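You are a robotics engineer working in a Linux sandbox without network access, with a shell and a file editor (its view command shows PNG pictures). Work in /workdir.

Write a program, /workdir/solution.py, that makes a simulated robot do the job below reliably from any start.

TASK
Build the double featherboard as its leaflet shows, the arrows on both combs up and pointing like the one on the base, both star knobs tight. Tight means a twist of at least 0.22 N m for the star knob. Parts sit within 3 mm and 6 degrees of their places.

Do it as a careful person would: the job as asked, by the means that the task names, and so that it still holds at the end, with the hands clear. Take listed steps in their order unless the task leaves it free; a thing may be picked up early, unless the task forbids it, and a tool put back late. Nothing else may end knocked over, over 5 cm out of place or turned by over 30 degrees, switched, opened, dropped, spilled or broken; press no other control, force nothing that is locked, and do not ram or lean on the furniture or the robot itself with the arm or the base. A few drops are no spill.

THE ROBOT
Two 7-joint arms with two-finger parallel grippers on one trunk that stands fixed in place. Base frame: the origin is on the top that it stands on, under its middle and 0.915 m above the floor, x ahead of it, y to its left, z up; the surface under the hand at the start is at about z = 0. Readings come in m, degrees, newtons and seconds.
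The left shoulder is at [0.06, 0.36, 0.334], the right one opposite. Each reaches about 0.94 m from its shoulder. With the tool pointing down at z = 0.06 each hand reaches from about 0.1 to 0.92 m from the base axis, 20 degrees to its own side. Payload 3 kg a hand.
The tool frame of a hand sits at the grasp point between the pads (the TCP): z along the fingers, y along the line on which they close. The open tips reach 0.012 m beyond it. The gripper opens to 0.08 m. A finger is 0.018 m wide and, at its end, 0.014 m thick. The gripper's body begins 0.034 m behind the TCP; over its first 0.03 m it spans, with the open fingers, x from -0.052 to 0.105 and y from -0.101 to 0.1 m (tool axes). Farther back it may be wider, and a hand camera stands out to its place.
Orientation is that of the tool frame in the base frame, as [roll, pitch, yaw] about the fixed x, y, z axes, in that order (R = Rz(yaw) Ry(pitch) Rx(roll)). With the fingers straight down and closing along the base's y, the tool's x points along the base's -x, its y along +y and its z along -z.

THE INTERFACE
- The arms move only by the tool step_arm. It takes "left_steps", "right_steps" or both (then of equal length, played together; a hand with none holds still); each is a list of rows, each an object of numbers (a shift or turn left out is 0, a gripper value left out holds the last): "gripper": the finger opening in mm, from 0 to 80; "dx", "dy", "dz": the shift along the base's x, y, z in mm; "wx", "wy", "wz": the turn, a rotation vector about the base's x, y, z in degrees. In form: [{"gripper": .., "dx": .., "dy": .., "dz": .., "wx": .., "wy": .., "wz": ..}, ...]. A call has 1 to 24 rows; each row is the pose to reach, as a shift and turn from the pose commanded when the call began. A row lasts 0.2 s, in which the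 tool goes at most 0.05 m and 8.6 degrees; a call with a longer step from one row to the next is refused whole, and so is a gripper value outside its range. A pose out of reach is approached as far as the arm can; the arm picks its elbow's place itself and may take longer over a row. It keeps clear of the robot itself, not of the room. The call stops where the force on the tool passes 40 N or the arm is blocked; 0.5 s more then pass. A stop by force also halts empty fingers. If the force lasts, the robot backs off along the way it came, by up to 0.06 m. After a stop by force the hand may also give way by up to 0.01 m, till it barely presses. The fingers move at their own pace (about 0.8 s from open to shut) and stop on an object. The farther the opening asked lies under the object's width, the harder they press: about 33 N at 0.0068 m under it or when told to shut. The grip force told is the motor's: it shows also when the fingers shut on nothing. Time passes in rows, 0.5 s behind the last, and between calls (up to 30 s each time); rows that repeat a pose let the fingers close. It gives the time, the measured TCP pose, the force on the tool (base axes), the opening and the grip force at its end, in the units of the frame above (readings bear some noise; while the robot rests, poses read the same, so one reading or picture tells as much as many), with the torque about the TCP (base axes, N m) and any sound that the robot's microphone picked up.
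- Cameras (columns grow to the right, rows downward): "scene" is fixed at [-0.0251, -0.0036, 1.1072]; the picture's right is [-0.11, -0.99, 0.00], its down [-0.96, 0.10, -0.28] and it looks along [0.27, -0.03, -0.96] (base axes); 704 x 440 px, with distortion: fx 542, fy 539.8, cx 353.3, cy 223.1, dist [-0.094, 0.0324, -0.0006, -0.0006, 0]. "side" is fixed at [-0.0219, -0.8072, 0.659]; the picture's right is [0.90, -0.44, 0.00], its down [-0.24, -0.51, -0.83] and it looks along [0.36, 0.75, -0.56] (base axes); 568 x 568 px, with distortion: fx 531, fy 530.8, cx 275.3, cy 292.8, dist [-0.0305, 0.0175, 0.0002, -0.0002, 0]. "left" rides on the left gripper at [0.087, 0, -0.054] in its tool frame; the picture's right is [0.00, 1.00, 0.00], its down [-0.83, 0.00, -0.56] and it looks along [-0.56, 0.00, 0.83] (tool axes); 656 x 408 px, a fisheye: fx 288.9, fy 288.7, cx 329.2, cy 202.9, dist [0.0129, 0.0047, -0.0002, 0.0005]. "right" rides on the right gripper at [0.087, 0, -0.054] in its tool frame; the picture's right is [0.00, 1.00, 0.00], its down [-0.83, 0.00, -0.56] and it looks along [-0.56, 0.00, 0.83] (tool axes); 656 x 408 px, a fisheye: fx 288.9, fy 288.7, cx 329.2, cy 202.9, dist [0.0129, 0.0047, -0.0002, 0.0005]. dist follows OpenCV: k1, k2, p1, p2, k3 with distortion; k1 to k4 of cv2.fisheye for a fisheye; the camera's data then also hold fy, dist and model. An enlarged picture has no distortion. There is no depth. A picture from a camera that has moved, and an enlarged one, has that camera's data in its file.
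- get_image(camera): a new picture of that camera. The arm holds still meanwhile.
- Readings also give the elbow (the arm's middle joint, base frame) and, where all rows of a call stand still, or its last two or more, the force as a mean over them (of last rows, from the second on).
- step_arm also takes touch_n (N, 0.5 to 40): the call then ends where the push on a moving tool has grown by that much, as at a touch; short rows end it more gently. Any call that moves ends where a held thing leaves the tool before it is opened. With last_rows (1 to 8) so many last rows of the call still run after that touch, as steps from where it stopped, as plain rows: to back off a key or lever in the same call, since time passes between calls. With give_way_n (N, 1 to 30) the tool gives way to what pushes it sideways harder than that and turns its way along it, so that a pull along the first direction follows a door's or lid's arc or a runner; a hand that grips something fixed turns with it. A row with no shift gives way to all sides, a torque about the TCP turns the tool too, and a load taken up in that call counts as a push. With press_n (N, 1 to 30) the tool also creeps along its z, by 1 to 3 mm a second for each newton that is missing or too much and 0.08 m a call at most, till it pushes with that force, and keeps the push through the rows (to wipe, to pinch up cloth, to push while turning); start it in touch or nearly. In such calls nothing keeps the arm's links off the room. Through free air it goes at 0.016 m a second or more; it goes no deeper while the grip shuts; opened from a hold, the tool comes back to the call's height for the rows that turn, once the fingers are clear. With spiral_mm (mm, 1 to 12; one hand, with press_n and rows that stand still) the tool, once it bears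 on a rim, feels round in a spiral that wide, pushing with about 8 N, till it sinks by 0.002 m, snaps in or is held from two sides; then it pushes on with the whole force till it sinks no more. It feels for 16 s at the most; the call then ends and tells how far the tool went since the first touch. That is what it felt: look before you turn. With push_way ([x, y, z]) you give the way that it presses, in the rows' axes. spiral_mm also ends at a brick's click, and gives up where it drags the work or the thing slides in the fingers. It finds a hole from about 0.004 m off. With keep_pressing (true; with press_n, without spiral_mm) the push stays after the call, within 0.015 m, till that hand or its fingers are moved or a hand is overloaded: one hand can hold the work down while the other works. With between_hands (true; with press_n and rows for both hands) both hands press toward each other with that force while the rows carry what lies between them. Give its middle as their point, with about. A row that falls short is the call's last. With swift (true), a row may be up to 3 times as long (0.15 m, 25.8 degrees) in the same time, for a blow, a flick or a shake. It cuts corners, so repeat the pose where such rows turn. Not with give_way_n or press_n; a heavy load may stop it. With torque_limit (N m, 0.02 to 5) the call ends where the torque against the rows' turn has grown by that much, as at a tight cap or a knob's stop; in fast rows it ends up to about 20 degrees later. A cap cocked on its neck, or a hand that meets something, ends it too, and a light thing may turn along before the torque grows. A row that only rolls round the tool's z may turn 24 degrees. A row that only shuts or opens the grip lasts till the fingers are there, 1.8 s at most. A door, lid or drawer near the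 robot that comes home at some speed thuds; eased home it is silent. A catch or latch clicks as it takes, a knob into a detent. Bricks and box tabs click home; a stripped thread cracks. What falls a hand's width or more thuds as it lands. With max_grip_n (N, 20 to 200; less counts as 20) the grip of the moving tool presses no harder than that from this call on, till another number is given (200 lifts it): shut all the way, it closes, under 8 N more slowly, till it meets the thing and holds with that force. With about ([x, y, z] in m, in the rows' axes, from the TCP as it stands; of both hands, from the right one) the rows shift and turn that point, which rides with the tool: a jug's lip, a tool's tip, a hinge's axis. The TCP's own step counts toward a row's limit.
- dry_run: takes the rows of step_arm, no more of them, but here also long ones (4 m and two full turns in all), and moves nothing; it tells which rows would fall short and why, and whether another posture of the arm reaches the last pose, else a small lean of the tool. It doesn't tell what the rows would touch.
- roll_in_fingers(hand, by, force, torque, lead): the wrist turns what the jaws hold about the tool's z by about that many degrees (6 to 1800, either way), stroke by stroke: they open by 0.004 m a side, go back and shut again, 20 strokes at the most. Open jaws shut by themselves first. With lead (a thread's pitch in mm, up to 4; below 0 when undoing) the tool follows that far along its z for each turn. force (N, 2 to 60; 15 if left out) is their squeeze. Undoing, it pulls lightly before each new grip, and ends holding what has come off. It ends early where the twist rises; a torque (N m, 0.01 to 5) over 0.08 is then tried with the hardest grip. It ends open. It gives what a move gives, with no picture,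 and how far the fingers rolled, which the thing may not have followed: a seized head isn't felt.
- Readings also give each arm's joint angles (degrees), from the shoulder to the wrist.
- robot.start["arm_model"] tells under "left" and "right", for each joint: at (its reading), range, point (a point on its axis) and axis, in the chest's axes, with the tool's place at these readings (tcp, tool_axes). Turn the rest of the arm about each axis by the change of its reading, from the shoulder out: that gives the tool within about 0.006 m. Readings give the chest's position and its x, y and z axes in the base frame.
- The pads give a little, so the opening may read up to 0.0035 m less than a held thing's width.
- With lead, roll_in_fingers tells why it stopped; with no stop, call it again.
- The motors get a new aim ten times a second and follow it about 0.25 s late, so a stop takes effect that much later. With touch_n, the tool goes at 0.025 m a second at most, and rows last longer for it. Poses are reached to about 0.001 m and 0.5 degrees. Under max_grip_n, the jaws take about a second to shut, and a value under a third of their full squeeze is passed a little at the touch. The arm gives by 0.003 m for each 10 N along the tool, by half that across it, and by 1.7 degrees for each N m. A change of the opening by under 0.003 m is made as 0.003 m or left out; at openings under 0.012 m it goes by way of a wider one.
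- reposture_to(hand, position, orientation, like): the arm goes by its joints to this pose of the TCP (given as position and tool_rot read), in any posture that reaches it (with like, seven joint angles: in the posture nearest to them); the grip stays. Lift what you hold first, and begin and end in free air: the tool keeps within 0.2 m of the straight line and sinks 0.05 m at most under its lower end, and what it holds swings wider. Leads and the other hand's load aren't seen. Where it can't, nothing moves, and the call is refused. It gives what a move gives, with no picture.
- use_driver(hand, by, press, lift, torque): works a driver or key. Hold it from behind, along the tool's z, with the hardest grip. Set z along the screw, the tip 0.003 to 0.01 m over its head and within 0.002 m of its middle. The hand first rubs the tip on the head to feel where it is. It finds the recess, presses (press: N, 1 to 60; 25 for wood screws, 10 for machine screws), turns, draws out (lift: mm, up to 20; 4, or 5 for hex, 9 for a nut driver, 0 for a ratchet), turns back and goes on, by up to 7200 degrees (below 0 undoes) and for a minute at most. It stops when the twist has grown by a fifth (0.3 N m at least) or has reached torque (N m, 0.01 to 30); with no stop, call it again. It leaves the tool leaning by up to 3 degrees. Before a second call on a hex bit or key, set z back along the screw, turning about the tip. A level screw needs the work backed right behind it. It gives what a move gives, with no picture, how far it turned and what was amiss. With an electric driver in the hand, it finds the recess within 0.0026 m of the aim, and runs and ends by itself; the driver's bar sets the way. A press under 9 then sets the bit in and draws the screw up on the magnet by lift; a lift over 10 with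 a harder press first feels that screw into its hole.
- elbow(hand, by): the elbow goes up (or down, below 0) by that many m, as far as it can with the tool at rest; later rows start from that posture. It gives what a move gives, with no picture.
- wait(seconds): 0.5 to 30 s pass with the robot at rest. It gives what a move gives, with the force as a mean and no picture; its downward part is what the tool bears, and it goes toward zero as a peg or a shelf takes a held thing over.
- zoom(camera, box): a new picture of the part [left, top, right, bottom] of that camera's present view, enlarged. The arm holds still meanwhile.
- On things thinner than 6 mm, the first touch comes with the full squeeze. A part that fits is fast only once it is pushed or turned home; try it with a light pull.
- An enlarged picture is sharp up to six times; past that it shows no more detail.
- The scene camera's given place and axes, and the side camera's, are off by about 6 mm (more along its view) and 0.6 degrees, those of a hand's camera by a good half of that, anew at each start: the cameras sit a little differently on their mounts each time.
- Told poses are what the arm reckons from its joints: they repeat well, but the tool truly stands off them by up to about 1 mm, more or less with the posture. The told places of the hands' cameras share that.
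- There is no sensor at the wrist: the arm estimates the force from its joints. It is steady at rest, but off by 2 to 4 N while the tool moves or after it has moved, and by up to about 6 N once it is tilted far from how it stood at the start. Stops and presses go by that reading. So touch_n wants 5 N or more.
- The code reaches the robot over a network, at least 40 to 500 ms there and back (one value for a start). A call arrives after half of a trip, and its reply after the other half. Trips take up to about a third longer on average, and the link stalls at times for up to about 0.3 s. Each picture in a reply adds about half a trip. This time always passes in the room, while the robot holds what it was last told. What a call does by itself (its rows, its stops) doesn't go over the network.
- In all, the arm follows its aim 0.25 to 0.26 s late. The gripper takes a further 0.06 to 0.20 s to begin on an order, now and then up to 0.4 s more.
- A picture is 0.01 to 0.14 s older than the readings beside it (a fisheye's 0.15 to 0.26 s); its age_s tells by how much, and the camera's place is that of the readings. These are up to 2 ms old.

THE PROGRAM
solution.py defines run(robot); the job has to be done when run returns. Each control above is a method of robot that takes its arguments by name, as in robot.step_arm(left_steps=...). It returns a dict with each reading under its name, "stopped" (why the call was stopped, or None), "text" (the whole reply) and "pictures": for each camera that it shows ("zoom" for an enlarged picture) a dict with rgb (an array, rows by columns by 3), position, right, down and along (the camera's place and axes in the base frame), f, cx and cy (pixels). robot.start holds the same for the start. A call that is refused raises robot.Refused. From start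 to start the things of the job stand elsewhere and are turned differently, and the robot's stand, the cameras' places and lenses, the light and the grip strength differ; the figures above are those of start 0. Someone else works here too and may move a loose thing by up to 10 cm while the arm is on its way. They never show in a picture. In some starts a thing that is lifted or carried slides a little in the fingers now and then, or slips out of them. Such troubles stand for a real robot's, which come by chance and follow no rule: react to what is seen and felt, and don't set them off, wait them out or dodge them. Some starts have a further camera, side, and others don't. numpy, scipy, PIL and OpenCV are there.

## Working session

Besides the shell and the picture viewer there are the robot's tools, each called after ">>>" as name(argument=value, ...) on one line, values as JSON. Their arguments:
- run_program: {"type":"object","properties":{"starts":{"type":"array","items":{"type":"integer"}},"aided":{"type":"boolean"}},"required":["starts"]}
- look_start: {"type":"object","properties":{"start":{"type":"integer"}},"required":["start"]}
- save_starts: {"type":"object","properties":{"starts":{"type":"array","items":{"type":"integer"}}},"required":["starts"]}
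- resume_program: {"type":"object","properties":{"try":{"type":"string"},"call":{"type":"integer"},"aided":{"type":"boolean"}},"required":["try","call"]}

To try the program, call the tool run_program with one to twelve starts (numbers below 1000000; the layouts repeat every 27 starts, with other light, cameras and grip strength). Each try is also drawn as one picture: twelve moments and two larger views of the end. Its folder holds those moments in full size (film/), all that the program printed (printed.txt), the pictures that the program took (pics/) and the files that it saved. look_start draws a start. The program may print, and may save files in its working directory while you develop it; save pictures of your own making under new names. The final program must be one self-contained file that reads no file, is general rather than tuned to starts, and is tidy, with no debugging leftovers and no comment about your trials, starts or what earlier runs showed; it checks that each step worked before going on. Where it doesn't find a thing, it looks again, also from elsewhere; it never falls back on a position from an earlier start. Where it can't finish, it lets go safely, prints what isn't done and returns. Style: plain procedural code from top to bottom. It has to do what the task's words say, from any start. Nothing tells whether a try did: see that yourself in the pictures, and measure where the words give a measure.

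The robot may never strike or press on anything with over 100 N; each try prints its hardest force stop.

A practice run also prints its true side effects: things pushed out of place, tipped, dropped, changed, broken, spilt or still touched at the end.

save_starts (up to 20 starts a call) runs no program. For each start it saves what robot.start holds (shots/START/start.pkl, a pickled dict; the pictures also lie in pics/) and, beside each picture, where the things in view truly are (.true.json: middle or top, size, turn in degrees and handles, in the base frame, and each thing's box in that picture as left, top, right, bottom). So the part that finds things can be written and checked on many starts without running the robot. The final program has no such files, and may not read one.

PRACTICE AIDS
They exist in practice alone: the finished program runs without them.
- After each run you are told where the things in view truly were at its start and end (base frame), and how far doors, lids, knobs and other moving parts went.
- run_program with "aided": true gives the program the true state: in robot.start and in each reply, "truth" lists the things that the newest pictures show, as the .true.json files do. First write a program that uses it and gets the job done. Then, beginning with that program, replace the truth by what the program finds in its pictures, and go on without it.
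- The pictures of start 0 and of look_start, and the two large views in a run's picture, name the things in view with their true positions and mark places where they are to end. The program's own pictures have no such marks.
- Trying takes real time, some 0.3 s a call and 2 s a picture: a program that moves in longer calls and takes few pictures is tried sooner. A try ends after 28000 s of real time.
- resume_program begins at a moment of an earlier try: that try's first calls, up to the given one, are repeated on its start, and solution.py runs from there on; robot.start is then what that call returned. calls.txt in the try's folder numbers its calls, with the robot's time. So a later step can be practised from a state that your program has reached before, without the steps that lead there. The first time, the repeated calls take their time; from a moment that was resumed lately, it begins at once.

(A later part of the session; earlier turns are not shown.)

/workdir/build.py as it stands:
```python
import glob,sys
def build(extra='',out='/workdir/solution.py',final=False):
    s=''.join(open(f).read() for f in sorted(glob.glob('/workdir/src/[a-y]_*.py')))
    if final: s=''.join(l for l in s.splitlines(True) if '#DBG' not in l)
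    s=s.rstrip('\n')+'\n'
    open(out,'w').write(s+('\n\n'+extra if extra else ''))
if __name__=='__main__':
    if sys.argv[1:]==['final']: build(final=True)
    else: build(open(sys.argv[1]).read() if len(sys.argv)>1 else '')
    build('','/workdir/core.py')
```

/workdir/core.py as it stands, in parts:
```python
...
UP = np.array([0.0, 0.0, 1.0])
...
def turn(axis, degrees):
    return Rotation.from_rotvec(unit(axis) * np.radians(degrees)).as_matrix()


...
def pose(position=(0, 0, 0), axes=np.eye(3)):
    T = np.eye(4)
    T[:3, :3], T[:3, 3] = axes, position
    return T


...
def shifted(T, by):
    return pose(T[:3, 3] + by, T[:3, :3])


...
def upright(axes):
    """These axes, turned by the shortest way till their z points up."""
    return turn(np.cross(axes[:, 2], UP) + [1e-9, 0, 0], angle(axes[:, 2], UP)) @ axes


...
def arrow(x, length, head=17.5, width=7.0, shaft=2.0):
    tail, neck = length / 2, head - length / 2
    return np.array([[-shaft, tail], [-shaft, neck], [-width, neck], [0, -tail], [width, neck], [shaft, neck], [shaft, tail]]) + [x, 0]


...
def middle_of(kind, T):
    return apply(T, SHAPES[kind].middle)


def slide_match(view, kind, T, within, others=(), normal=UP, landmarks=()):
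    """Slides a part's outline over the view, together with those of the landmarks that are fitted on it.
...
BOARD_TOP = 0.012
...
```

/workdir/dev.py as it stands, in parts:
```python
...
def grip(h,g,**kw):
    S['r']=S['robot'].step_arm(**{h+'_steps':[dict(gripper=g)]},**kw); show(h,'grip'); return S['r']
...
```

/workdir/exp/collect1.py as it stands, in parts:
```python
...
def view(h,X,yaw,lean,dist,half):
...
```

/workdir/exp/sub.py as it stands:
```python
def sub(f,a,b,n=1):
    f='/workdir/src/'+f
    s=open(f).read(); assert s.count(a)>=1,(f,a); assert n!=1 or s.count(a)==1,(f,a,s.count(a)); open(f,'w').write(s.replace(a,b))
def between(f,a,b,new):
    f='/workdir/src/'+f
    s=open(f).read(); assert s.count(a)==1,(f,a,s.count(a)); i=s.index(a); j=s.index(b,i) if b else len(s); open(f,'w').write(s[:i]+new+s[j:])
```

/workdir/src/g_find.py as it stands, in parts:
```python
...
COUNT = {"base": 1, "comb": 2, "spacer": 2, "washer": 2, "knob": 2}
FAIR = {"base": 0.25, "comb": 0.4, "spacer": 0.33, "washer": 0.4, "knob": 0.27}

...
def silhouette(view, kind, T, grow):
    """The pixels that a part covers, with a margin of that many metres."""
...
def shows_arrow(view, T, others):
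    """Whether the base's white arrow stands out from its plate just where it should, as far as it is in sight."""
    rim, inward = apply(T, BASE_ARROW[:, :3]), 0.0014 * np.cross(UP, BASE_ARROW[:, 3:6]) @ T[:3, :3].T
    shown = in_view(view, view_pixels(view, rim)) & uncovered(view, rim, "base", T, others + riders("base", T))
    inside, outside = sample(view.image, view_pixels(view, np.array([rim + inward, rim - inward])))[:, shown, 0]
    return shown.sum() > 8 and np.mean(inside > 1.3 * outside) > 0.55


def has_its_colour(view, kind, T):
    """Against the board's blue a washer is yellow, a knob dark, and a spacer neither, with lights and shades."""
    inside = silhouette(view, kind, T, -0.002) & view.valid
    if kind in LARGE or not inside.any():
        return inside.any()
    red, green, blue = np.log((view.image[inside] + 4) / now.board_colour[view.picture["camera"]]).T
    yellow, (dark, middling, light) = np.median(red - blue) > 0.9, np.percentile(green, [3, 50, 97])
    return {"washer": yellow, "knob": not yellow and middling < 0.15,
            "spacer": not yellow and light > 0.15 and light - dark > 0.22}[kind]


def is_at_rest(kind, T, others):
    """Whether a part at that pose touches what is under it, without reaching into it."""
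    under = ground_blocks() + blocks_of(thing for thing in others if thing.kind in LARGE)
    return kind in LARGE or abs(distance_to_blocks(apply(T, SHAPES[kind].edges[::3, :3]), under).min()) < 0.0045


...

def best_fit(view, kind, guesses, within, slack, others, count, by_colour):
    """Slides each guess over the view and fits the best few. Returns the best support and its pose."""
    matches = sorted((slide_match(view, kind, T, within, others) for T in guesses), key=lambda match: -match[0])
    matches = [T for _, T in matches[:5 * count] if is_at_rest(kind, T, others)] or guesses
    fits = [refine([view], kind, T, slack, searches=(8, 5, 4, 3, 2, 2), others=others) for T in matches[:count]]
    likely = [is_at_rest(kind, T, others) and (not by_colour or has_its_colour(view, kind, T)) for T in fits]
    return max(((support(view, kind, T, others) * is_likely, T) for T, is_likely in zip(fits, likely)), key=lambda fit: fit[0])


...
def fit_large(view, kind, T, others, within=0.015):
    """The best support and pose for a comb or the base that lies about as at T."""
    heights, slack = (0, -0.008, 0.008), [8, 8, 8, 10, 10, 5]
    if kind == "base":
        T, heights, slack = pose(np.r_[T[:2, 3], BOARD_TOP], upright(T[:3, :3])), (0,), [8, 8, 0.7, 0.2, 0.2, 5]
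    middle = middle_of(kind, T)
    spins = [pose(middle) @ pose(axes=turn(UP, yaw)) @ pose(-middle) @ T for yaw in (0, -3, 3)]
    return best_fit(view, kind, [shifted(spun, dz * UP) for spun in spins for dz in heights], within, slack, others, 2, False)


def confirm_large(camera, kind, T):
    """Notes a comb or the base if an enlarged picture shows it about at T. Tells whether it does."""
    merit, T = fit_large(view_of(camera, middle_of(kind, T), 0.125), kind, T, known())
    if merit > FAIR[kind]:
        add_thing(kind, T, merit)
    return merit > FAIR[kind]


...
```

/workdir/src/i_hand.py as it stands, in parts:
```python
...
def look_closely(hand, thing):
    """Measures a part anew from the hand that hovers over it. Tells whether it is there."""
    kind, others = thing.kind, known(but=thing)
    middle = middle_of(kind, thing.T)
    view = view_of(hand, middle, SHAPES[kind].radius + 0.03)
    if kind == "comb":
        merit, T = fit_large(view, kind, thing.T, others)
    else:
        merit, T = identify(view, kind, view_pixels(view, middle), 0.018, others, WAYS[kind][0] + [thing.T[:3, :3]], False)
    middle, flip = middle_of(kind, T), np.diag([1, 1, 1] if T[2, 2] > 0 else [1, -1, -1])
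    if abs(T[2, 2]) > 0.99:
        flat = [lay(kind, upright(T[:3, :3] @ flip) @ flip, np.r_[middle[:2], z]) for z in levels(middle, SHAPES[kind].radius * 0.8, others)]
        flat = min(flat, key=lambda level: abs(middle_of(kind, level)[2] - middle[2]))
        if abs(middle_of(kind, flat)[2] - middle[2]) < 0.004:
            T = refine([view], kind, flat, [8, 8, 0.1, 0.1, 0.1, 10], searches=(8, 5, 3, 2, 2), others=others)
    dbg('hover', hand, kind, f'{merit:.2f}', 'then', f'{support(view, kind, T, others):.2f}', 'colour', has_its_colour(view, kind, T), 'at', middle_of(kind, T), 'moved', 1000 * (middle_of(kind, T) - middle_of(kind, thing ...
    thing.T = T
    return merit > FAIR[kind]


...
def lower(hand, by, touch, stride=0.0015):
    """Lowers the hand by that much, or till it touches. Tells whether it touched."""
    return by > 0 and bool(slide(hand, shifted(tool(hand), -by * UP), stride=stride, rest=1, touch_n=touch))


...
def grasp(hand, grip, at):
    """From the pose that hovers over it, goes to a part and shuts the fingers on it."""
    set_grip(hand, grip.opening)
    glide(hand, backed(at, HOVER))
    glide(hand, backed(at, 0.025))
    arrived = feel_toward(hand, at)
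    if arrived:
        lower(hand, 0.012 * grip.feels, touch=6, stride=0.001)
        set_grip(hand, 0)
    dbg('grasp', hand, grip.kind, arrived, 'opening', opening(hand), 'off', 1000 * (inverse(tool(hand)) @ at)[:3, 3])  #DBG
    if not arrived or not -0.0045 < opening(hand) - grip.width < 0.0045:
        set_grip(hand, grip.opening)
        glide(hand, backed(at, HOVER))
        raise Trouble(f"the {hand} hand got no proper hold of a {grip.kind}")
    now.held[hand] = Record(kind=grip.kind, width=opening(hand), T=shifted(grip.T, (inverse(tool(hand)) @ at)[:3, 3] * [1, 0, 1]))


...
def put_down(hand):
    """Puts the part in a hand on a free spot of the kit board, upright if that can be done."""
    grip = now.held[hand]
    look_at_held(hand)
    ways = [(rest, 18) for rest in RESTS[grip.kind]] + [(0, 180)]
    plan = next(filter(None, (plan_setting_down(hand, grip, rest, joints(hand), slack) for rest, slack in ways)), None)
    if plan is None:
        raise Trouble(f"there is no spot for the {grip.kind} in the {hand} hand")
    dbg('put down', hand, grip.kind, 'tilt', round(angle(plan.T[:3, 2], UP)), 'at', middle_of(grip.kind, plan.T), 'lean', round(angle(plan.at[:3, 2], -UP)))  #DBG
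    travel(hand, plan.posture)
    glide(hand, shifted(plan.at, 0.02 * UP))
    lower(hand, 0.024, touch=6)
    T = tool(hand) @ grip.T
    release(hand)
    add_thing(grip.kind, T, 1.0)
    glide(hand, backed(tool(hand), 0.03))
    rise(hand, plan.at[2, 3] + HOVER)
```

```bash
cd /workdir && cat src/j_fit.py src/k_run.py; cat exp/sub.py exp/ld.py exp/b3.py; ls runs
```

```text
# ---------------------------------------------------------------- fitting parts on the base

PITCH = 0.00125
TIGHT = 0.42


def locate_base(hand):
    """Measures anew where the base stands. Tells whether the hand's camera shows it about where it was."""
    B, base = base_pose(), lying("base")[0]
    view = view_of(hand, apply(B, [-0.02, 0, 0.035]), 0.11)
    others = known(but=base) + [Record(kind=grip.kind, T=tool(holder) @ grip.T) for holder, grip in now.held.items() if grip]
    merit, T = fit_large(view, "base", B, others)
    dbg('base', hand, f'{merit:.2f}', 'at', T[:3, 3], 'moved', 1000 * (T[:3, 3] - B[:3, 3]), 'yaw', round(heading(T[:3, 0]), 1)); draw(view, [('base', T, others)], 'base')  #DBG
    if merit > FAIR["base"]:
        base.T = T
    return merit > FAIR["base"]


def sittings(place):
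    """The poses in which a part may sit at its place. A comb that is not yet clamped droops on its feathers' side."""
    if place.kind == "knob":
        return [pose(place.spot + z * UP, turn(UP, spin)) for z in (0, 0.004, 0.008) for spin in range(0, 60, 12)]
    pivot = np.array([0.011, 0, TOP_COMB] if place.spot[2] >= TOP_COMB else [0.014, 0, PLATE])
    return [pose(pivot, turn([0, 1, 0], droop)) @ pose(place.spot - pivot) for droop in (0, 6, 12, 17)]


def inspect(hand, place):
    """Notes the part at a place as fitted if the hand's camera shows it sitting there. Tells whether it does.

    One that is on its stud but sits badly is noted as a loose part, to be taken off again.
    """
    locate_base(hand)
    B, kind, guesses = base_pose(), place.kind, sittings(place)
    middle = middle_of(kind, B @ guesses[0])
    others = [thing for thing in known() if thing.kind != kind or np.linalg.norm(middle_of(kind, thing.T) - middle) > 0.014]
    view = view_of(hand, middle, SHAPES[kind].radius + 0.015)
    slack = {"comb": [5, 2, 1, 1, 4, 4], "knob": [0.7, 0.7, 4, 1, 1, 12]}.get(kind, [1.5, 1.5, 1, 3, 3, 1])
    fits = [refine([view], kind, B @ T, slack, B[:3, :3], searches=(12, 8, 5, 3, 2, 2), others=others) for T in guesses]
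    merit, T = max(((support(view, kind, T, others), inverse(B) @ T) for T in fits), key=lambda fit: fit[0])
    off = T[:3, 3] - place.spot
    sits = merit > FAIR[kind] - 0.1 and np.hypot(*off[:2]) < 0.004 and -0.003 < off[2] < (0.011 if kind == "knob" else 0.006)
    if kind == "comb":
        sits &= abs(T[0, 3]) < 0.0025 and abs(heading(T[:3, 0])) < 3.5
    dbg('inspect', hand, place.name, f'{merit:.2f}', sits, 'off', 1000 * off, 'tilt', round(angle(T[:3, 2], UP), 1), 'yaw', round(heading(T[:3, 0]), 1)); draw(view, [(kind, B @ T, others)], 'inspect')  #DBG
    if sits or merit > FAIR[kind]:
        now.things = [thing for thing in now.things if any(thing is kept for kept in others)]
    if sits:
        now.fitted[place.name] = Record(kind=kind, T=T if kind == "knob" else pose(place.spot))
    elif merit > FAIR[kind] and place.name not in now.fitted:
        add_thing(kind, B @ T, 2.0)
    return sits


def held_on_base(hand):
    """The pose of the part in a hand, in the base's frame."""
    return inverse(base_pose()) @ tool(hand) @ now.held[hand].T


def yaw_of(hand):
    return heading(tool(hand)[:3, 1]) - 90


def windup(hand):
    """How far a hand that points down has to roll back to have the best room for half a turn clockwise."""
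    return MIRROR[hand] * (joints(hand)[6] - (JOINT_LOW[6] + JOINT_HIGH[6]) / 2) + 90


def face_base(hand):
    """Rolls a hand that points down till its camera is on the robot's side, where the combs do not hide the base."""
    roll(hand, windup(hand) + (-yaw_of(hand) - windup(hand) + 260) % 360 - 260)


def thread_on_stud(hand, place, plan):
    """From the viewpoint, brings the part's hole over the stud and lowers it till the stud is in it. Tells whether it is."""
    grip = now.held[hand]
    if grip.kind == "knob":
        roll(hand, windup(hand))
    seat = tool_for(grip, place, yaw_of(hand))
    at_tip = shifted(seat, (STUD_TOP - (THREAD_START if grip.kind == "knob" else place.spot[2])) * UP)
    glide(hand, shifted(at_tip, 0.022 * UP))
    glide(hand, shifted(at_tip, 0.005 * UP), stride=0.01, rest=2)
    dbg('over the stud', 1000 * (tool(hand)[:3, 3] - at_tip[:3, 3]))  #DBG
    lower(hand, 0.013, touch=7)
    dbg('lowered', 1000 * held_on_base(hand)[:3, 3], now.reply['stopped'])  #DBG
    if held_on_base(hand)[2, 3] > STUD_TOP - 0.003:
        play(hand, [{}] * 3, press_n=8, spiral_mm=3, push_way=[0, 0, -1])
        dbg('SPIRAL', 1000 * held_on_base(hand)[:3, 3], [l for l in now.reply['text'].split('\n') if not l.startswith(('left_', 'right_', 'chest', 'time'))], now.reply[hand + '_force'])  #DBG
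    if held_on_base(hand)[2, 3] > STUD_TOP - 0.003 or grip.kind == "knob":
        return held_on_base(hand)[2, 3] <= STUD_TOP - 0.003
    goal = place.spot[2] + plan.drop
    for _ in range(3):
        if not lower(hand, held_on_base(hand)[2, 3] - goal - 0.005, touch=10, stride=0.004):
            break
    lower(hand, held_on_base(hand)[2, 3] - goal + 0.002, touch=6, stride=0.001)
    dbg('seated', 1000 * held_on_base(hand)[:3, 3], 'goal', goal, now.reply['stopped'])  #DBG
    return held_on_base(hand)[2, 3] < goal + 0.005


def centre_comb(hand, place):
    """Shifts the comb in the hand along its slots till it sits as the leaflet shows."""
    for _ in range(2):
        locate_base(hand)
        look_at_held(hand)
        B, T = base_pose(), held_on_base(hand)
        off, askew = T[0, 3] - place.spot[0], heading(T[:3, 0])
        dbg('centre', 1000 * T[:3, 3], askew)  #DBG
        if abs(off) < 0.0008 and abs(askew) < 1:
            return
        at = B @ pose(T[:3, 3] - [off, 0, 0], turn(UP, -askew) @ T[:3, :3]) @ inverse(now.held[hand].T)
        glide(hand, shifted(tool(hand), 0.002 * UP))
        slide(hand, shifted(at, 0.002 * UP), stride=0.001, rest=1, touch_n=6)
        lower(hand, 0.003, touch=6, stride=0.001)


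def stroke(hand, press, **options):
    """Turns the knob in a hand clockwise by half a turn, following its thread. Tells whether it came to a stop."""
    angles = np.r_[0, 0, np.linspace(0, 180, 23)[1:]]
    rows = [{"wz": -float(a), "dz": -1000 * (press + PITCH * float(a) / 360)} for a in angles]
    return bool(play(hand, rows, torque_limit=0.4, **options))


def fit(hand, place, plan):
    """Puts the part in a hand on its place, lets go and looks at it."""
    grip, now.spot = now.held[hand], base_pose()[:3, 3]
    travel(hand, plan.posture)
    for _ in range(4):
        if not locate_base(hand):
            raise Trouble("the base is not where it was")
        look_at_held(hand)
        plan = plan_fitting(hand, grip, place, joints(hand))
        if plan is None:
            raise Trouble(f"the {grip.kind} cannot be fitted as it sits in the hand")
        dbg('fitting', hand, 'yaw', plan.yaw, 'drop', plan.drop, 'cost', round(plan.cost))  #DBG
        viewpoint = viewpoint_for(grip, place, tool_for(grip, place, plan.yaw))
        if is_near(hand, viewpoint, plan.posture):
            glide(hand, viewpoint)
            if thread_on_stud(hand, place, plan):
                break
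            rise(hand, viewpoint[2, 3])
        travel(hand, plan.posture)
    else:
        raise Trouble(f"the {grip.kind} does not go onto the stud")
    if grip.kind == "comb":
        centre_comb(hand, place)
    if grip.kind == "knob":
        stroke(hand, 0.002, about=(tool(hand)[:3, :3] @ grip.T[:3, 3]).tolist())
    release(hand, 0.016 if grip.kind == "knob" else 0.012)
    rise(hand, viewpoint[2, 3] + 0.015)
    if grip.kind == "knob":
        face_base(hand)
    if not inspect(hand, place):
        raise Trouble(f"the {place.name} is not seen to sit in its place")


def wring(hand, idle):
    """Turns a seated knob on in small steps, pressing so that the base stays put. Returns the twist that it bore."""
    play(hand, [{"dz": -3.0}, {"dz": -6.0}, {"dz": -6.0}])
    twists, turned = [0, 0], 0
    while turned < 24 and min(twists[-2:]) < TIGHT:
        by = 1.5 if twists[-1] > 0.2 else 3.0
        if play(hand, [{"wz": -by / 2}, {"wz": -by}, {"wz": -by}]):
            break
        twists, turned = twists + [twist(hand) - idle], turned + by
    dbg('wring', np.array(twists), 'idle', round(idle, 2), 'force', now.reply[hand + '_force'], 'opening', opening(hand))  #DBG
    return min(twists[-2:])


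def tighten(place):
    """Screws a knob that sits on its stud down till it is tight."""
    now.spot = base_pose()[:3, 3]
    above = pose(apply(base_pose(), place.spot + 0.065 * UP), tool_axes(0))
    options = [(best_posture(hand, [above, shifted(above, -0.045 * UP)], obstacles(), joints(hand)), hand) for hand in HANDS]
    options = [(found[0], hand, found[1]) for found, hand in options if found]
    if not options:
        raise Trouble(f"no hand reaches the {place.name}")
    _, hand, posture = min(options, key=lambda option: option[0])
    travel(hand, posture)
    set_grip(hand, 0.054)
    if not inspect(hand, place):
        raise Trouble(f"the {place.name} is not seen on its stud")
    T = base_pose() @ now.fitted[place.name].T
    spot, flats, idle, borne = T[:3, 3] + 0.021 * UP, heading(T[:3, 0]), [], []
    snug = place.name in now.tight
    try:
        for _ in range(26):
            back = windup(hand)
            roll(hand, back + (flats - yaw_of(hand) - back + 30) % 60 - 30)
            start = yaw_of(hand) + (flats - yaw_of(hand) + 30) % 60 - 30
            if not idle:
                glide(hand, pose(spot + 0.02 * UP, tool_axes(start)))
            if not feel_toward(hand, pose(spot, tool_axes(start))):
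                raise Trouble(f"the fingers do not get round the {place.name}")
            idle.append(twist(hand))
            set_grip(hand, 0)
            if not 0.032 < opening(hand) < 0.042:
                raise Trouble(f"the fingers got no hold of the {place.name}")
            if snug:
                borne.append(wring(hand, np.mean(idle + [0])))
                snug = borne[-1] > 0.15
            else:
                snug = stroke(hand, 0.005)
            flats = yaw_of(hand)
            dbg('stroke', hand, round(start), round(flats), 'snug', snug, 'z', round(spot[2] - 0.033, 4), 'opening', opening(hand), 'twist', twist(hand), now.reply[hand + '_force'])  #DBG
            spot = spot - PITCH * ((start - flats + 90) % 360 - 90) / 360 * UP
            set_grip(hand, 0.054)
            if borne and (borne[-1] >= TIGHT or len(borne) >= 4 and snug):
                break
    finally:
        set_grip(hand, 0.054)
        rise(hand, above[2, 3])
    if not borne or borne[-1] < 0.3:
        raise Trouble(f"the {place.name} does not get tight")
    face_base(hand)
    if not inspect(hand, place) or now.fitted[place.name].T[2, 3] > place.spot[2] + 0.003:
        raise Trouble(f"the {place.name} is not seen to bear on its washer")
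    now.tight.add(place.name)


# ---------------------------------------------------------------- the job

HALVES = {"left": (-0.025, 0.19, BOARD_TOP), "right": (-0.025, -0.25, BOARD_TOP)}


def begin(robot):
    now.robot, now.reply, now.random = robot, robot.start, np.random.default_rng(0)
    now.held, now.things, now.fitted, now.tight = dict.fromkeys(HANDS), [], {}, set()
    now.board, now.board_colour, now.spot, now.misses = None, {}, None, []
    now.mount = {camera: np.eye(4) for camera in robot.start["pictures"]}
    now.first = {camera: label(picture, camera) for camera, picture in robot.start["pictures"].items()}
    now.seat = {hand: inverse(tool(hand)) @ camera_pose(now.first[hand]) for hand in HANDS}


def survey():
    """Finds the kit board, then looks over each half of it with the hand of that side."""
    calibrated = {hand: calibrate(hand, now.first[hand]) for hand in HANDS}
    now.board = find_board(now.first.values())
    if now.board is None:
        for hand in HANDS:
            slide(hand, shifted(tool(hand), [0, -0.12 * MIRROR[hand], 0.08]), touch_n=10)
        now.board = find_board([photo(camera) for camera in now.first])
    if now.board is None:
        raise DeadEnd("the kit board is not to be seen")
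    for hand, centre in HALVES.items():
        overlook([hand], apply(now.board, centre), 0.45)
        if not calibrated[hand]:
            calibrate(hand, photo(hand))
        scan(hand, apply(now.board, centre), 0.22)


def search(kind):
    """Looks over the bench, ever more closely and from other sides, till a part of this kind turns up."""
    wide = [(centre, 0.45, 0.22, 0, 0, False) for centre in HALVES.values()]
    outer = [((x, y, 0), 0.4, 0.2, 0, 0, False) for x, y in ((-0.2, 0), (-0.05, -0.5), (0, 0.45))]
    close = [((-0.02, y, BOARD_TOP), 0.33, 0.17, yaw, 15, True) for yaw in (60, -60) for y in (0, -0.28, 0.28)]
    for centre, distance, reach, yaw, slant, thorough in wide + outer + close:
        if lying(kind):
            return
        if (centre, distance, reach, yaw, slant, thorough) == close[0]:
            now.misses = []
        try:
            target = apply(now.board, centre)
            scan(overlook(HANDS, target, distance, yaw, slant), target, reach, thorough)
        except Trouble as trouble:
            print("Looking on, as", trouble)
    if not lying(kind):
        raise DeadEnd(f"no {kind} is to be found")


def in_the_way_of(place):
    """The loose parts that lie where a part, or the fingers that bring it, have to go."""
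    x, y, z = 1000 * place.spot
    space = mm_block(-42, 71, -80, 80, z + 1, z + 100) if place.kind == "comb" else mm_block(x - 38, x + 38, y - 38, y + 38, z + 1, z + 100)
    to_base = inverse(base_pose())
    return [thing for thing in now.things if thing.kind != "base"
            and distance_to_blocks(apply(to_base @ thing.T, SHAPES[thing.kind].edges[:, :3]), [space]).min() < 0.002]


def bring_part(place):
    """Picks up the part for a place and fits it. One that is in the way, or lies badly, is put down better instead."""
    search("base")
    if not in_the_way_of(place):
        search(place.kind)
    hand = pick_up((in_the_way_of(place) + lying(place.kind))[0], place)
    for _ in range(2):
        grip = now.held[hand]
        if grip.kind != place.kind or in_the_way_of(place):
            break
        plan = plan_fitting(hand, grip, place, joints(hand))
        if plan:
            return fit(hand, place, plan)
        plan = plan_handover(hand, grip, place, joints(hand))
        if not plan:
            break
        hand = hand_over(hand, place, plan)
    put_down(hand)


def free_hands():
    """Lifts the hands clear of the work and puts down what they hold."""
    for hand in sorted(HANDS, key=lambda hand: now.held[hand] is not None):
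        if not now.held[hand] and opening(hand) < 0.03:
            set_grip(hand, 0.03)
        if tool(hand)[2, 2] > -0.5 and not now.held[hand]:
            slide(hand, backed(tool(hand), 0.05), touch_n=10)
        rise(hand, 0.135)
        if now.held[hand]:
            put_down(hand)


def take_stock(place):
    """After some trouble: frees the hands and looks at what lies where it happened."""
    target = np.r_[now.spot[:2], BOARD_TOP]
    free_hands()
    scan(overlook(HANDS, target, 0.38), target, 0.19)
    search("base")
    if np.linalg.norm(base_pose()[:3, 3] - target) < 0.2:
        inspect(overlook(HANDS, apply(base_pose(), place.spot), 0.24, slant=25), place)


def is_done(place):
    return place.name in (now.tight if place.kind == "knob" else now.fitted)


def work_at(place):
    """Works at a place till it is done, taking stock after each trouble."""
    troubled = False
    for _ in range(24):
        try:
            if troubled:
                take_stock(place)
            elif place.name in now.fitted:
                tighten(place)
            else:
                bring_part(place)
            troubled = False
        except Trouble as trouble:
            print(f"At the {place.name}: {trouble}")
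            troubled = True
        if is_done(place) and not troubled:
            return
    raise DeadEnd(f"the {place.name} kept going wrong")


def finish():
    """Leaves both hands empty and clear of the work."""
    for hand in HANDS if now.board is not None else ():
        try:
            free_hands()
            park(hand)
        except Trouble as trouble:
            print("While clearing the hands:", trouble)


def run(robot):
    begin(robot)
    knobs = [place for place in PLACES if place.kind == "knob"]
    try:
        survey()
        for place in PLACES:
            work_at(place)
        # Tightening the second knob may have eased the first.
        work_at(knobs[0])
    except (Trouble, DeadEnd) as reason:
        print("Stopping:", reason)
    finish()
    undone = [f"the {place.name} is not fitted" for place in PLACES if place.name not in now.fitted]
    undone += [f"the {place.name} is not tight" for place in knobs if place.name not in now.tight]
    print("Not done: " + ", ".join(undone) if undone else "The featherboard is built and both knobs are tight.")
def sub(f,a,b,n=1):
    f='/workdir/src/'+f
    s=open(f).read(); assert s.count(a)>=1,(f,a); assert n!=1 or s.count(a)==1,(f,a,s.count(a)); open(f,'w').write(s.replace(a,b))
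def between(f,a,b,new):
    f='/workdir/src/'+f
    s=open(f).read(); assert s.count(a)==1,(f,a,s.count(a)); i=s.index(a); j=s.index(b,i) if b else len(s); open(f,'w').write(s[:i]+new+s[j:])
import sys,pickle,glob,numpy as np,cv2
sys.path.insert(0,'/workdir')
import core
from core import *
np.set_printoptions(precision=2,suppress=True,linewidth=200)
def load(f):
    d=pickle.load(open(f,'rb'))
    now.mount=d['mount']; now.board=d['board']; now.things=d['things']; now.fitted=d['fitted']; now.held=d['held']; now.board_colour=d['colour']; now.reply=d['reply']; now.misses=[]
    d['view']=make_view(d['picture'],d['centre'],d['reach'],d['grain'])
    return d
def show(view,items):
    im=np.clip(255*(view.image/np.percentile(view.image,99.5))**0.8,0,255).astype(np.uint8)[:,:,::-1].copy()
    for kind,T,others in items:
        for u in visible_edges(view,kind,T,others)[1]: cv2.circle(im,tuple(u.round().astype(int)),1,(0,0,255),-1)
    return im
from ld import *
import lib
INS=np.array([[-43.1,y,16] for y in np.linspace(-17,20,10)])/1000
OUT=np.array([[-43.1+s*x,y,16] for s in(-1,1) for x,y in [(5,20),(5,14),(5,8),(5,2),(9.5,-7),(7,-14),(4.5,-20)]])/1000
def true_base(f,t):
    if '021' in f: return pose([0.3100,-0.0005,0.012]) if t<360 else pose([0.3112,-0.002,0.012],turn(UP,0.5))
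    if 'start29' in f: return pose([0.3095,-0.0003,0.012],turn(UP,-0.2))
    return pose([0.3095,0.001,0.012]) if t<700 else pose([0.304,0.035,0.012],turn(UP,3.5))
def cases():
    for f in sorted(glob.glob('/workdir/runs/02[12]_*/v*_base.pkl')):
        t=int(f.split('_')[-2])
        if 'start54' in f and 670<t<760 or 'v056_640' in f: continue
        if 'start29' in f and t>700: continue
        d=load(f)
        for p in PLACES:
            if p.name in now.fitted and p.kind!='knob': now.fitted[p.name].T=pose(p.spot)
        yield f,d,true_base(f,t)
if __name__=='__main__':
  rng=np.random.default_rng(0)
  for f,d,Tt in cases():
    v=d['view']; others=d['items'][0][2]; cam=d['picture']['camera']
    out=[]
    for k in range(3):
        T0=shifted(Tt@pose(axes=turn(UP,rng.uniform(-3,3)*(k>0))),np.r_[rng.uniform(-0.009,0.009,2)*(k>0),0])
        m,T=fit_large(v,'base',T0,others)
        e=np.linalg.norm((T[:2,3]-Tt[:2,3]))*1000
        out.append(f"{m:.2f} {e:4.1f}{'*' if e>2 else ' '}")
        if k==0: F=T
    ci=sample(v.image,view_pixels(v,apply(F,INS))[None])[0]; co=sample(v.image,view_pixels(v,apply(F,OUT))[None])[0]
    bc=now.board_colour[cam]
    print(f[-28:-9],cam[0],f"{round(yaw_of(cam)):4d}",' | '.join(out),np.log(np.median(ci+4,0)/bc),np.log(np.median(co+4,0)/bc))
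003_start0
004_start0
005_start0
006_start0
007_start0
008_start0
009_start0
010_start0
011_start0
012_start0
013_start27
014_start27
015_start27
016_start27
017_start27
018_start27
019_start28
019_start30
019_start37
020_start33
020_start35
020_start36
020_start38
020_start40
020_start43
020_start44
020_start49
020_start50
020_start52
021_start27
022_start29
022_start54
```

```bash
cd /workdir/exp && cat > e1.py <<'EOF'
from sub import *
sub('g_find.py','FAIR = {"base": 0.25,','FAIR = {"base": 0.2,')
sub('g_find.py','np.mean(inside > 1.3 * outside) > 0.55','np.mean(inside > 1.3 * outside) > 0.6')
between('g_find.py','def has_its_colour(','    red, green, blue','''def has_its_colour(view, kind, T, others):
    """The base has its arrow. Against the board's blue a washer is yellow, a knob dark, and a spacer neither, with lights and shades."""
    if kind == "base":
        return shows_arrow(view, T, others)
    inside = silhouette(view, kind, T, -0.002) & view.valid
    if kind == "comb" or not inside.any():
        return inside.any()
''')
sub('g_find.py','has_its_colour(view, kind, T)) for T in fits','has_its_colour(view, kind, T, others)) for T in fits')
sub('i_hand.py','has_its_colour(view, kind, T),','has_its_colour(view, kind, T, others),')
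between('g_find.py','def best_fit(','    fits = [refine','''def best_fit(view, kind, guesses, within, slack, others, count, by_colour, unmoved=()):
    """Slides each guess over the view and fits the best few, and the unmoved ones. Returns the best support and its pose."""
    matches = sorted((slide_match(view, kind, T, within, others) for T in guesses), key=lambda match: -match[0])
    matches = [T for _, T in matches[:5 * count] if is_at_rest(kind, T, others)] or guesses
''')
sub('g_find.py','for T in matches[:count]]\n    likely','for T in [*matches[:count], *unmoved]]\n    likely')
between('g_find.py','    heights, slack = (0, -0.008, 0.008)','def confirm_large','''    heights, yaws, slack = (0, -0.008, 0.008), (0, -3, 3), [8, 8, 8, 10, 10, 5]
    if kind == "base":
        T = pose(np.r_[T[:2, 3], BOARD_TOP], upright(T[:3, :3]))
        heights, yaws, slack = (0,), (0, -1.5, 1.5, -3, 3, -5, 5), [8, 8, 0.7, 0.2, 0.2, 5]
    middle = middle_of(kind, T)
    spins = [pose(middle) @ pose(axes=turn(UP, yaw)) @ pose(-middle) @ T for yaw in yaws]
    return best_fit(view, kind, [shifted(spun, dz * UP) for spun in spins for dz in heights], within, slack, others, 2, True, [T])


''')
EOF
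python3 e1.py && cd .. && python3 build.py && cd exp && export OMP_NUM_THREADS=1 OPENBLAS_NUM_THREADS=1 && time python3 b3.py | cut -c1-70
```

```text
021_start27/v004_92 r   90 0.53  0.3  | 0.00 18.4* | 0.49  0.6  [1.02 
21_start27/v006_106 r -270 0.47  0.4  | 0.27  1.9  | 0.41  2.5* [0.91 
21_start27/v008_111 r   90 0.55  0.1  | 0.55  0.1  | 0.38  0.4  [0.8  
21_start27/v010_116 r   90 0.47  0.4  | 0.47  0.5  | 0.47  0.5  [0.85 
21_start27/v013_136 r    0 0.48  0.4  | 0.48  0.4  | 0.48  0.4  [0.83 
21_start27/v015_152 r    0 0.45  0.7  | 0.44  0.6  | 0.44  0.7  [0.75 
21_start27/v018_178 l    0 0.53  0.8  | 0.52  0.8  | 0.53  0.8  [0.79 
21_start27/v020_194 l    0 0.51  0.8  | 0.51  0.8  | 0.51  0.7  [0.68 
21_start27/v024_247 r   90 0.38  0.3  | 0.37  0.3  | 0.33  2.9* [1.08 
21_start27/v026_259 r -270 0.52  0.8  | 0.12  3.0* | 0.18  2.9* [ 0.49
21_start27/v028_263 r -270 0.56  0.2  | 0.55  0.2  | 0.56  0.2  [0.96 
21_start27/v031_291 l  -90 0.72  0.9  | 0.72  0.9  | 0.72  0.9  [0.88 
21_start27/v033_296 l  -90 0.71  0.9  | 0.71  0.9  | 0.71  0.9  [0.95 
21_start27/v035_305 l  -90 0.70  1.2  | 0.70  1.2  | 0.70  1.2  [0.98 
21_start27/v037_319 l  -90 0.67  0.9  | 0.67  0.9  | 0.67  0.9  [0.88 
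21_start27/v040_341 r   90 0.72  0.9  | 0.72  0.9  | 0.71  0.9  [0.95 
21_start27/v042_371 r   89 0.75  0.6  | 0.74  0.6  | 0.74  0.6  [0.97 
21_start27/v045_392 r    0 0.46  0.3  | 0.45  0.4  | 0.46  0.4  [0.94 
21_start27/v047_412 r    5 0.42  0.6  | 0.43  0.6  | 0.42  0.4  [0.94 
21_start27/v049_416 r    0 0.49  0.4  | 0.50  0.4  | 0.49  0.4  [0.89 
21_start27/v051_591 r    0 0.50  0.7  | 0.49  0.7  | 0.49  0.7  [0.87 
21_start27/v054_617 l    0 0.56  0.4  | 0.33  1.2  | 0.55  0.4  [0.92 
022_start29/v002_59 r   90 0.43  0.9  | 0.41  1.0  | 0.16  3.8* [1.01 
022_start29/v004_74 r   90 0.50  0.6  | 0.26  0.6  | 0.21  1.9  [0.84 
022_start29/v006_80 r   90 0.44  0.7  | 0.44  0.8  | 0.44  0.7  [1.   
22_start29/v010_130 l    0 0.54  0.9  | 0.54  0.9  | 0.54  0.9  [0.93 
22_start29/v013_151 l    0 0.50  0.4  | 0.50  0.4  | 0.50  0.4  [0.97 
22_start29/v015_173 l    0 0.49  0.7  | 0.49  0.7  | 0.48  0.7  [0.92 
22_start29/v018_191 l    0 0.50  0.5  | 0.50  0.5  | 0.50  0.5  [0.83 
22_start29/v020_208 l    0 0.47  0.3  | 0.47  0.3  | 0.47  0.4  [0.81 
22_start29/v026_273 r   90 0.45  0.4  | 0.19  3.2* | 0.41  0.2  [1.1  
22_start29/v028_286 r -270 0.42  0.5  | 0.11  1.0  | 0.23  0.7  [0.73 
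22_start29/v030_290 r -270 0.51  1.3  | 0.51  1.3  | 0.51  1.2  [0.96 
22_start29/v033_317 l    0 0.37  0.6  | 0.38  0.3  | 0.37  0.3  [1.02 
22_start29/v035_330 l    0 0.51  0.6  | 0.50  0.7  | 0.50  0.6  [1.   
22_start29/v038_353 r    0 0.31  0.3  | 0.32  0.3  | 0.31  0.3  [0.93 
22_start29/v040_391 l    0 0.60  0.3  | 0.60  0.2  | 0.61  0.2  [0.8  
22_start29/v045_434 r    0 0.37  0.4  | 0.37  0.3  | 0.36  0.3  [1.02 
22_start29/v047_478 l    0 0.59  0.2  | 0.59  0.2  | 0.59  0.2  [0.85 
22_start29/v052_524 r    0 0.35  0.4  | 0.35  0.4  | 0.35  0.4  [1.03 
22_start29/v054_566 l    0 0.61  0.3  | 0.61  0.3  | 0.61  0.3  [0.89 
22_start29/v059_604 r    0 0.35  0.2  | 0.35  0.2  | 0.35  0.2  [0.87 
22_start29/v061_639 l    0 0.58  0.2  | 0.58  0.2  | 0.58  0.2  [0.79 
22_start29/v066_683 r    0 0.34  0.1  | 0.31  0.2  | 0.34  0.1  [0.95 
022_start54/v004_80 r -270 0.54  0.2  | 0.46  1.8  | 0.54  0.2  [1.18 
022_start54/v006_93 r -270 0.54  0.6  | 0.32  3.3* | 0.54  0.6  [0.88 
022_start54/v008_97 r -270 0.47  0.3  | 0.47  0.3  | 0.41  1.2  [0.9  
22_start54/v013_124 r    0 0.47  0.4  | 0.47  0.4  | 0.47  0.4  [0.84 
22_start54/v015_138 r    0 0.48  0.5  | 0.47  0.5  | 0.48  0.5  [0.85 
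22_start54/v019_168 l    0 0.33  0.8  | 0.32  0.8  | 0.33  0.8  [0.7  
22_start54/v021_182 l    0 0.41  1.6  | 0.41  1.6  | 0.40  1.5  [0.66 
22_start54/v027_238 r   90 0.47  0.5  | 0.47  0.5  | 0.32  0.9  [0.99 
22_start54/v029_250 r -270 0.68  0.6  | 0.69  0.6  | 0.00  5.0* [0.92 
22_start54/v031_253 r -270 0.57  0.5  | 0.57  0.5  | 0.57  0.5  [0.95 
22_start54/v034_274 l    0 0.33  0.9  | 0.33  0.8  | 0.33  0.9  [0.82 
22_start54/v036_306 l    0 0.54  1.6  | 0.52  1.7  | 0.53  1.7  [0.88 
22_start54/v041_332 r    0 0.39  0.8  | 0.44  0.9  | 0.44  0.9  [0.73 
22_start54/v043_362 l    0 0.53  1.4  | 0.54  1.5  | 0.55  1.6  [0.92 
22_start54/v046_383 r    0 0.48  0.5  | 0.48  0.5  | 0.48  0.5  [0.73 
22_start54/v048_416 l    0 0.50  0.5  | 0.49  0.5  | 0.50  0.6  [0.81 
22_start54/v051_437 r    0 0.51  0.4  | 0.49  0.5  | 0.51  0.5  [0.76 
22_start54/v053_454 r    0 0.50  0.7  | 0.51  0.6  | 0.48  0.7  [0.76 
22_start54/v055_542 r    0 0.60  0.7  | 0.59  0.7  | 0.59  0.6  [0.82 
22_start54/v060_573 l    0 0.33  1.3  | 0.33  1.1  | 0.34  1.0  [0.9  
22_start54/v062_604 r    0 0.59  0.4  | 0.59  0.4  | 0.59  0.4  [0.95 
22_start54/v065_626 l    0 0.35  1.0  | 0.30  1.1  | 0.30  1.2  [0.68 
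22_start54/v083_987 l    0 0.42  1.5  | 0.43  1.7  | 0.42  1.5  [0.73 
2_start54/v086_1056 l    0 0.48  1.3  | 0.47  1.3  | 0.48  1.3  [0.7  
2_start54/v089_1125 l    0 0.44  1.2  | 0.45  1.2  | 0.45  1.2  [0.66 
2_start54/v091_1143 l    0 0.44  1.7  | 0.44  1.7  | 0.45  1.7  [0.66 
2_start54/v094_1158 l    0 0.37  1.0  | 0.37  0.9  | 0.37  1.0  [0.91 
2_start54/v096_1189 l    0 0.46  1.4  | 0.46  1.4  | 0.47  1.5  [0.72 
real	1m21.040s
user	1m11.412s
sys	0m0.551s
```

```bash
cd /workdir/exp && cat > e1.py <<'EOF'
from sub import *
between('g_find.py','    middle = middle_of(kind, T)\n    spins','def confirm_large','''    for within in (within, 0.006):
        start = middle_of(kind, T)
        spins = [pose(start) @ pose(axes=turn(UP, yaw)) @ pose(-start) @ T for yaw in yaws]
        merit, T = best_fit(view, kind, [shifted(spun, dz * UP) for spun in spins for dz in heights], within, slack, others, 2, True, [T])
        if np.linalg.norm(middle_of(kind, T) - start) < 0.0015:
            break
    return merit, T


''')
EOF
python3 e1.py && cd .. && python3 build.py && cd exp && export OMP_NUM_THREADS=1 OPENBLAS_NUM_THREADS=1 && time python3 b3.py | cut -c1-64 | grep -E ' -?(90|270|89) '
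```

```text
021_start27/v004_92 r   90 0.53  0.3  | 0.00  5.8* | 0.54  0.4  
21_start27/v006_106 r -270 0.47  0.4  | 0.49  0.4  | 0.44  0.7  
21_start27/v008_111 r   90 0.55  0.1  | 0.56  0.2  | 0.55  0.4  
21_start27/v010_116 r   90 0.47  0.4  | 0.48  0.4  | 0.47  0.4  
21_start27/v024_247 r   90 0.38  0.3  | 0.38  0.2  | 0.33  2.9* 
21_start27/v026_259 r -270 0.52  0.8  | 0.52  0.7  | 0.51  0.9  
21_start27/v028_263 r -270 0.56  0.2  | 0.56  0.2  | 0.56  0.2  
21_start27/v031_291 l  -90 0.72  0.9  | 0.73  0.9  | 0.73  0.9  
21_start27/v033_296 l  -90 0.71  0.9  | 0.74  0.9  | 0.73  0.9  
21_start27/v035_305 l  -90 0.70  1.2  | 0.72  1.2  | 0.72  1.2  
21_start27/v037_319 l  -90 0.67  0.9  | 0.72  1.0  | 0.71  1.0  
21_start27/v040_341 r   90 0.72  0.9  | 0.72  0.8  | 0.72  0.8  
21_start27/v042_371 r   89 0.75  0.6  | 0.76  0.6  | 0.75  0.6  
022_start29/v002_59 r   90 0.43  0.9  | 0.43  0.9  | 0.42  0.4  
022_start29/v004_74 r   90 0.50  0.6  | 0.50  0.7  | 0.49  0.4  
022_start29/v006_80 r   90 0.44  0.7  | 0.44  0.8  | 0.44  0.8  
22_start29/v026_273 r   90 0.45  0.4  | 0.45  0.5  | 0.47  0.4  
22_start29/v028_286 r -270 0.42  0.5  | 0.41  0.6  | 0.43  0.4  
22_start29/v030_290 r -270 0.51  1.3  | 0.51  1.3  | 0.53  1.4  
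022_start54/v004_80 r -270 0.54  0.2  | 0.55  0.1  | 0.54  0.2  
022_start54/v006_93 r -270 0.54  0.6  | 0.52  0.8  | 0.56  0.6  
022_start54/v008_97 r -270 0.47  0.3  | 0.48  0.2  | 0.47  0.7  
22_start54/v027_238 r   90 0.47  0.5  | 0.47  0.5  | 0.47  0.6  
22_start54/v029_250 r -270 0.68  0.6  | 0.68  0.6  | 0.69  0.6  
22_start54/v031_253 r -270 0.57  0.5  | 0.58  0.6  | 0.58  0.6  
real	1m45.447s
user	1m43.352s
sys	0m0.570s
```

```bash
cd /workdir/exp && cat > e1.py <<'EOF'
from sub import *
sub('i_hand.py','lower(hand, 0.012 * grip.feels, touch=6, stride=0.001)','lower(hand, 0.009 * grip.feels, touch=6, stride=0.0005)')
sub('i_hand.py','''    lower(hand, 0.024, touch=6)
''','''    if not lower(hand, 0.016, touch=8, stride=0.003):
        lower(hand, 0.008, touch=6, stride=0.0006)
''')
EOF
python3 e1.py && cd .. && python3 build.py
```

```text
(no output)
```

>>> run_program(starts=[56])

```text
start 56: the program ran to its end; ended at 843 s after 491 calls; force stops 0; side effects: none; picture: runs/023_start56/film.png
truly, at the start (base frame, m): maple featherboard comb middle [0.285, 0.234, 0.027], turned -90.0 degrees; aluminium spacer middle [0.488, 0.09, 0.022], turned -10.0 degrees; brass washer middle [0.27, -0.235, 0.021], turned 180.0 degrees; maple featherboard comb middle [0.415, 0.234, 0.027], turned -90.0 degrees; aluminium spacer middle [0.379, 0.124, 0.022], turned 119.0 degrees; brass washer middle [0.36, -0.235, 0.021], turned 180.0 degrees; star knob middle [0.304, -0.286, 0.024], turned -104.0 degrees; star knob middle [0.419, -0.235, 0.024], turned -52.0 degrees; featherboard leaflet middle [0.631, 0.24, 0.133], turned -90.0 degrees; trivet leaflet middle [0.631, -0.2, 0.133], turned -90.0 degrees; ear defenders middle [0.58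, -0.516, 0.041], turned -90.0 degrees; fixings box latch middle [0.464, -0.691, 0.141], turned to 0.0 degrees (shut 0.0, open 100.0); blue kit board middle [0.36, 0.0, 0.01], turned -90.0 degrees; steel bench weight middle [0.32, -0.641, 0.101], turned -90.0 degrees
truly, at the end (base frame, m): maple featherboard comb middle [0.325, 0.0, 0.035], turned -90.0 degrees; aluminium spacer middle [0.31, -0.045, 0.052], turned -12.0 degrees; brass washer middle [0.31, 0.045, 0.077], turned 4.0 degrees; maple featherboard comb middle [0.324, -0.001, 0.069], turned -91.0 degrees; aluminium spacer middle [0.31, 0.045, 0.052], turned 104.0 degrees; brass washer middle [0.31, -0.044, 0.077], turned -168.0 degrees; star knob middle [0.311, -0.045, 0.09], turned -77.0 degrees; star knob middle [0.311, 0.045, 0.09], turned 70.0 degrees; fixings box latch middle [0.464, -0.691, 0.141], turned to 0.0 degrees (shut 0.0, open 100.0); steel bench weight middle [0.32, -0.641, 0.101], turned -90.0 degrees; ear defenders middle [0.58, -0.516, 0.041], turned -90.0 degrees; dowel box lid middle [0.32, -0.641, 0.068], turned -96.0 degrees; featherboard leaflet middle [0.631, 0.24, 0.133], turned -90.0 degrees; trivet leaflet middle [0.631, -0.2, 0.133], turned -90.0 degrees; dowel box middle [0.32, -0.641, 0.03], turned -96.0 degrees
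truly, parts that move: fixings box latch turns from 0 (shut) to 100 (open) degrees: 0 at the start, 0 to 0 on the way, 0 at the end
 -161 19 snug False z 0.0723 opening 0.0356 twist 0.08 [-0.2, -3.5, 14.3]
[654] stroke right -161 18 snug False z 0.0717 opening 0.0356 twist 0.03 [1.2, -7.5, 14.2]
[667] stroke right -162 18 snug False z 0.071 opening 0.0356 twist -0.05 [3.7, -3.5, 11.4]
[679] stroke right -162 18 snug False z 0.0704 opening 0.0356 twist -0.23 [1.5, -5.0, 11.7]
[690] STOP step_arm stopped in row 11 (right hand): the torque grew by the amount asked; the commanded pose is now the measured one
[690] stroke right -162 -226 snug True z 0.0698 opening 0.0356 twist -0.05 [2.6, 0.6, 2.6]
[705] wring [ 0.    0.    0.11  0.17  0.08  0.08  0.15  0.15  0.14 -0.09] idle -0.1 force [1.9, -1.6, 14.9] opening 0.0353
[705] stroke right -166 -190 snug False z 0.0696 opening 0.0353 twist -0.19 [1.9, -1.6, 14.9]
[719] stroke right -130 49 snug False z 0.0695 opening 0.0356 twist -0.34 [2.0, -3.7, 13.1]
[731] stroke right -131 48 snug False z 0.0689 opening 0.0353 twist -0.1 [5.7, 3.0, 8.4]
[743] stroke right -132 48 snug False z 0.0682 opening 0.0353 twist 0.01 [0.2, -4.7, 10.2]
[755] stroke right -132 48 snug False z 0.0676 opening 0.0353 twist -0.07 [3.3, 2.3, 9.8]
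[768] stroke right -132 47 snug False z 0.067 opening 0.0353 twist 0.01 [5.0, -2.0, 12.4]
[780] stroke right -133 47 snug False z 0.0663 opening 0.0353 twist -0.02 [7.4, 3.5, 7.6]
[791] STOP step_arm stopped in row 17 (right hand): the torque grew by the amount asked; the commanded pose is now the measured one
[791] stroke right -133 -251 snug True z 0.0657 opening 0.0356 twist -0.26 [1.5, 2.2, -0.4]
[808] wring [0.  0.  0.2 0.4 0.4 0.4 0.3 0.3 0.4 0.7 0.6] idle -0.11 force [2.9, -7.3, 15.1] opening 0.0366
[808] stroke right -131 -146 snug True z 0.0653 opening 0.0366 twist 0.44 [2.9, -7.3, 15.1]
[815] base right 0.51 at [0.3106 0.0003 0.0117] moved [0.4 0.7 0.2] yaw 0.4
[815] inspect right second knob 0.56 True off [-0.0285  0.0087 -0.4098] tilt 0.2 yaw 40.1
[817] base right 0.51 at [ 0.3105 -0.0006  0.0119] moved [-0.1 -0.9  0.2] yaw -0.0
[817] inspect right first knob 0.60 True off [-0.1  1.1 -0.3] tilt 0.2 yaw 15.0
[833] wring [0.    0.    0.335 0.445 0.395 0.465 0.465] idle -0.06 force [2.4, -7.3, 11.4] opening 0.0366
[833] stroke right -165 -173 snug True z 0.0655 opening 0.0366 twist 0.4 [2.4, -7.3, 11.4]
[839] base right 0.47 at [0.3097 0.0003 0.0118] moved [-0.8  0.9 -0. ] yaw 0.3
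[839] inspect right first knob 0.58 True off [ 0.2917  0.2393 -0.3875] tilt 0.3 yaw 12.8
The featherboard is built and both knobs are tight.
```

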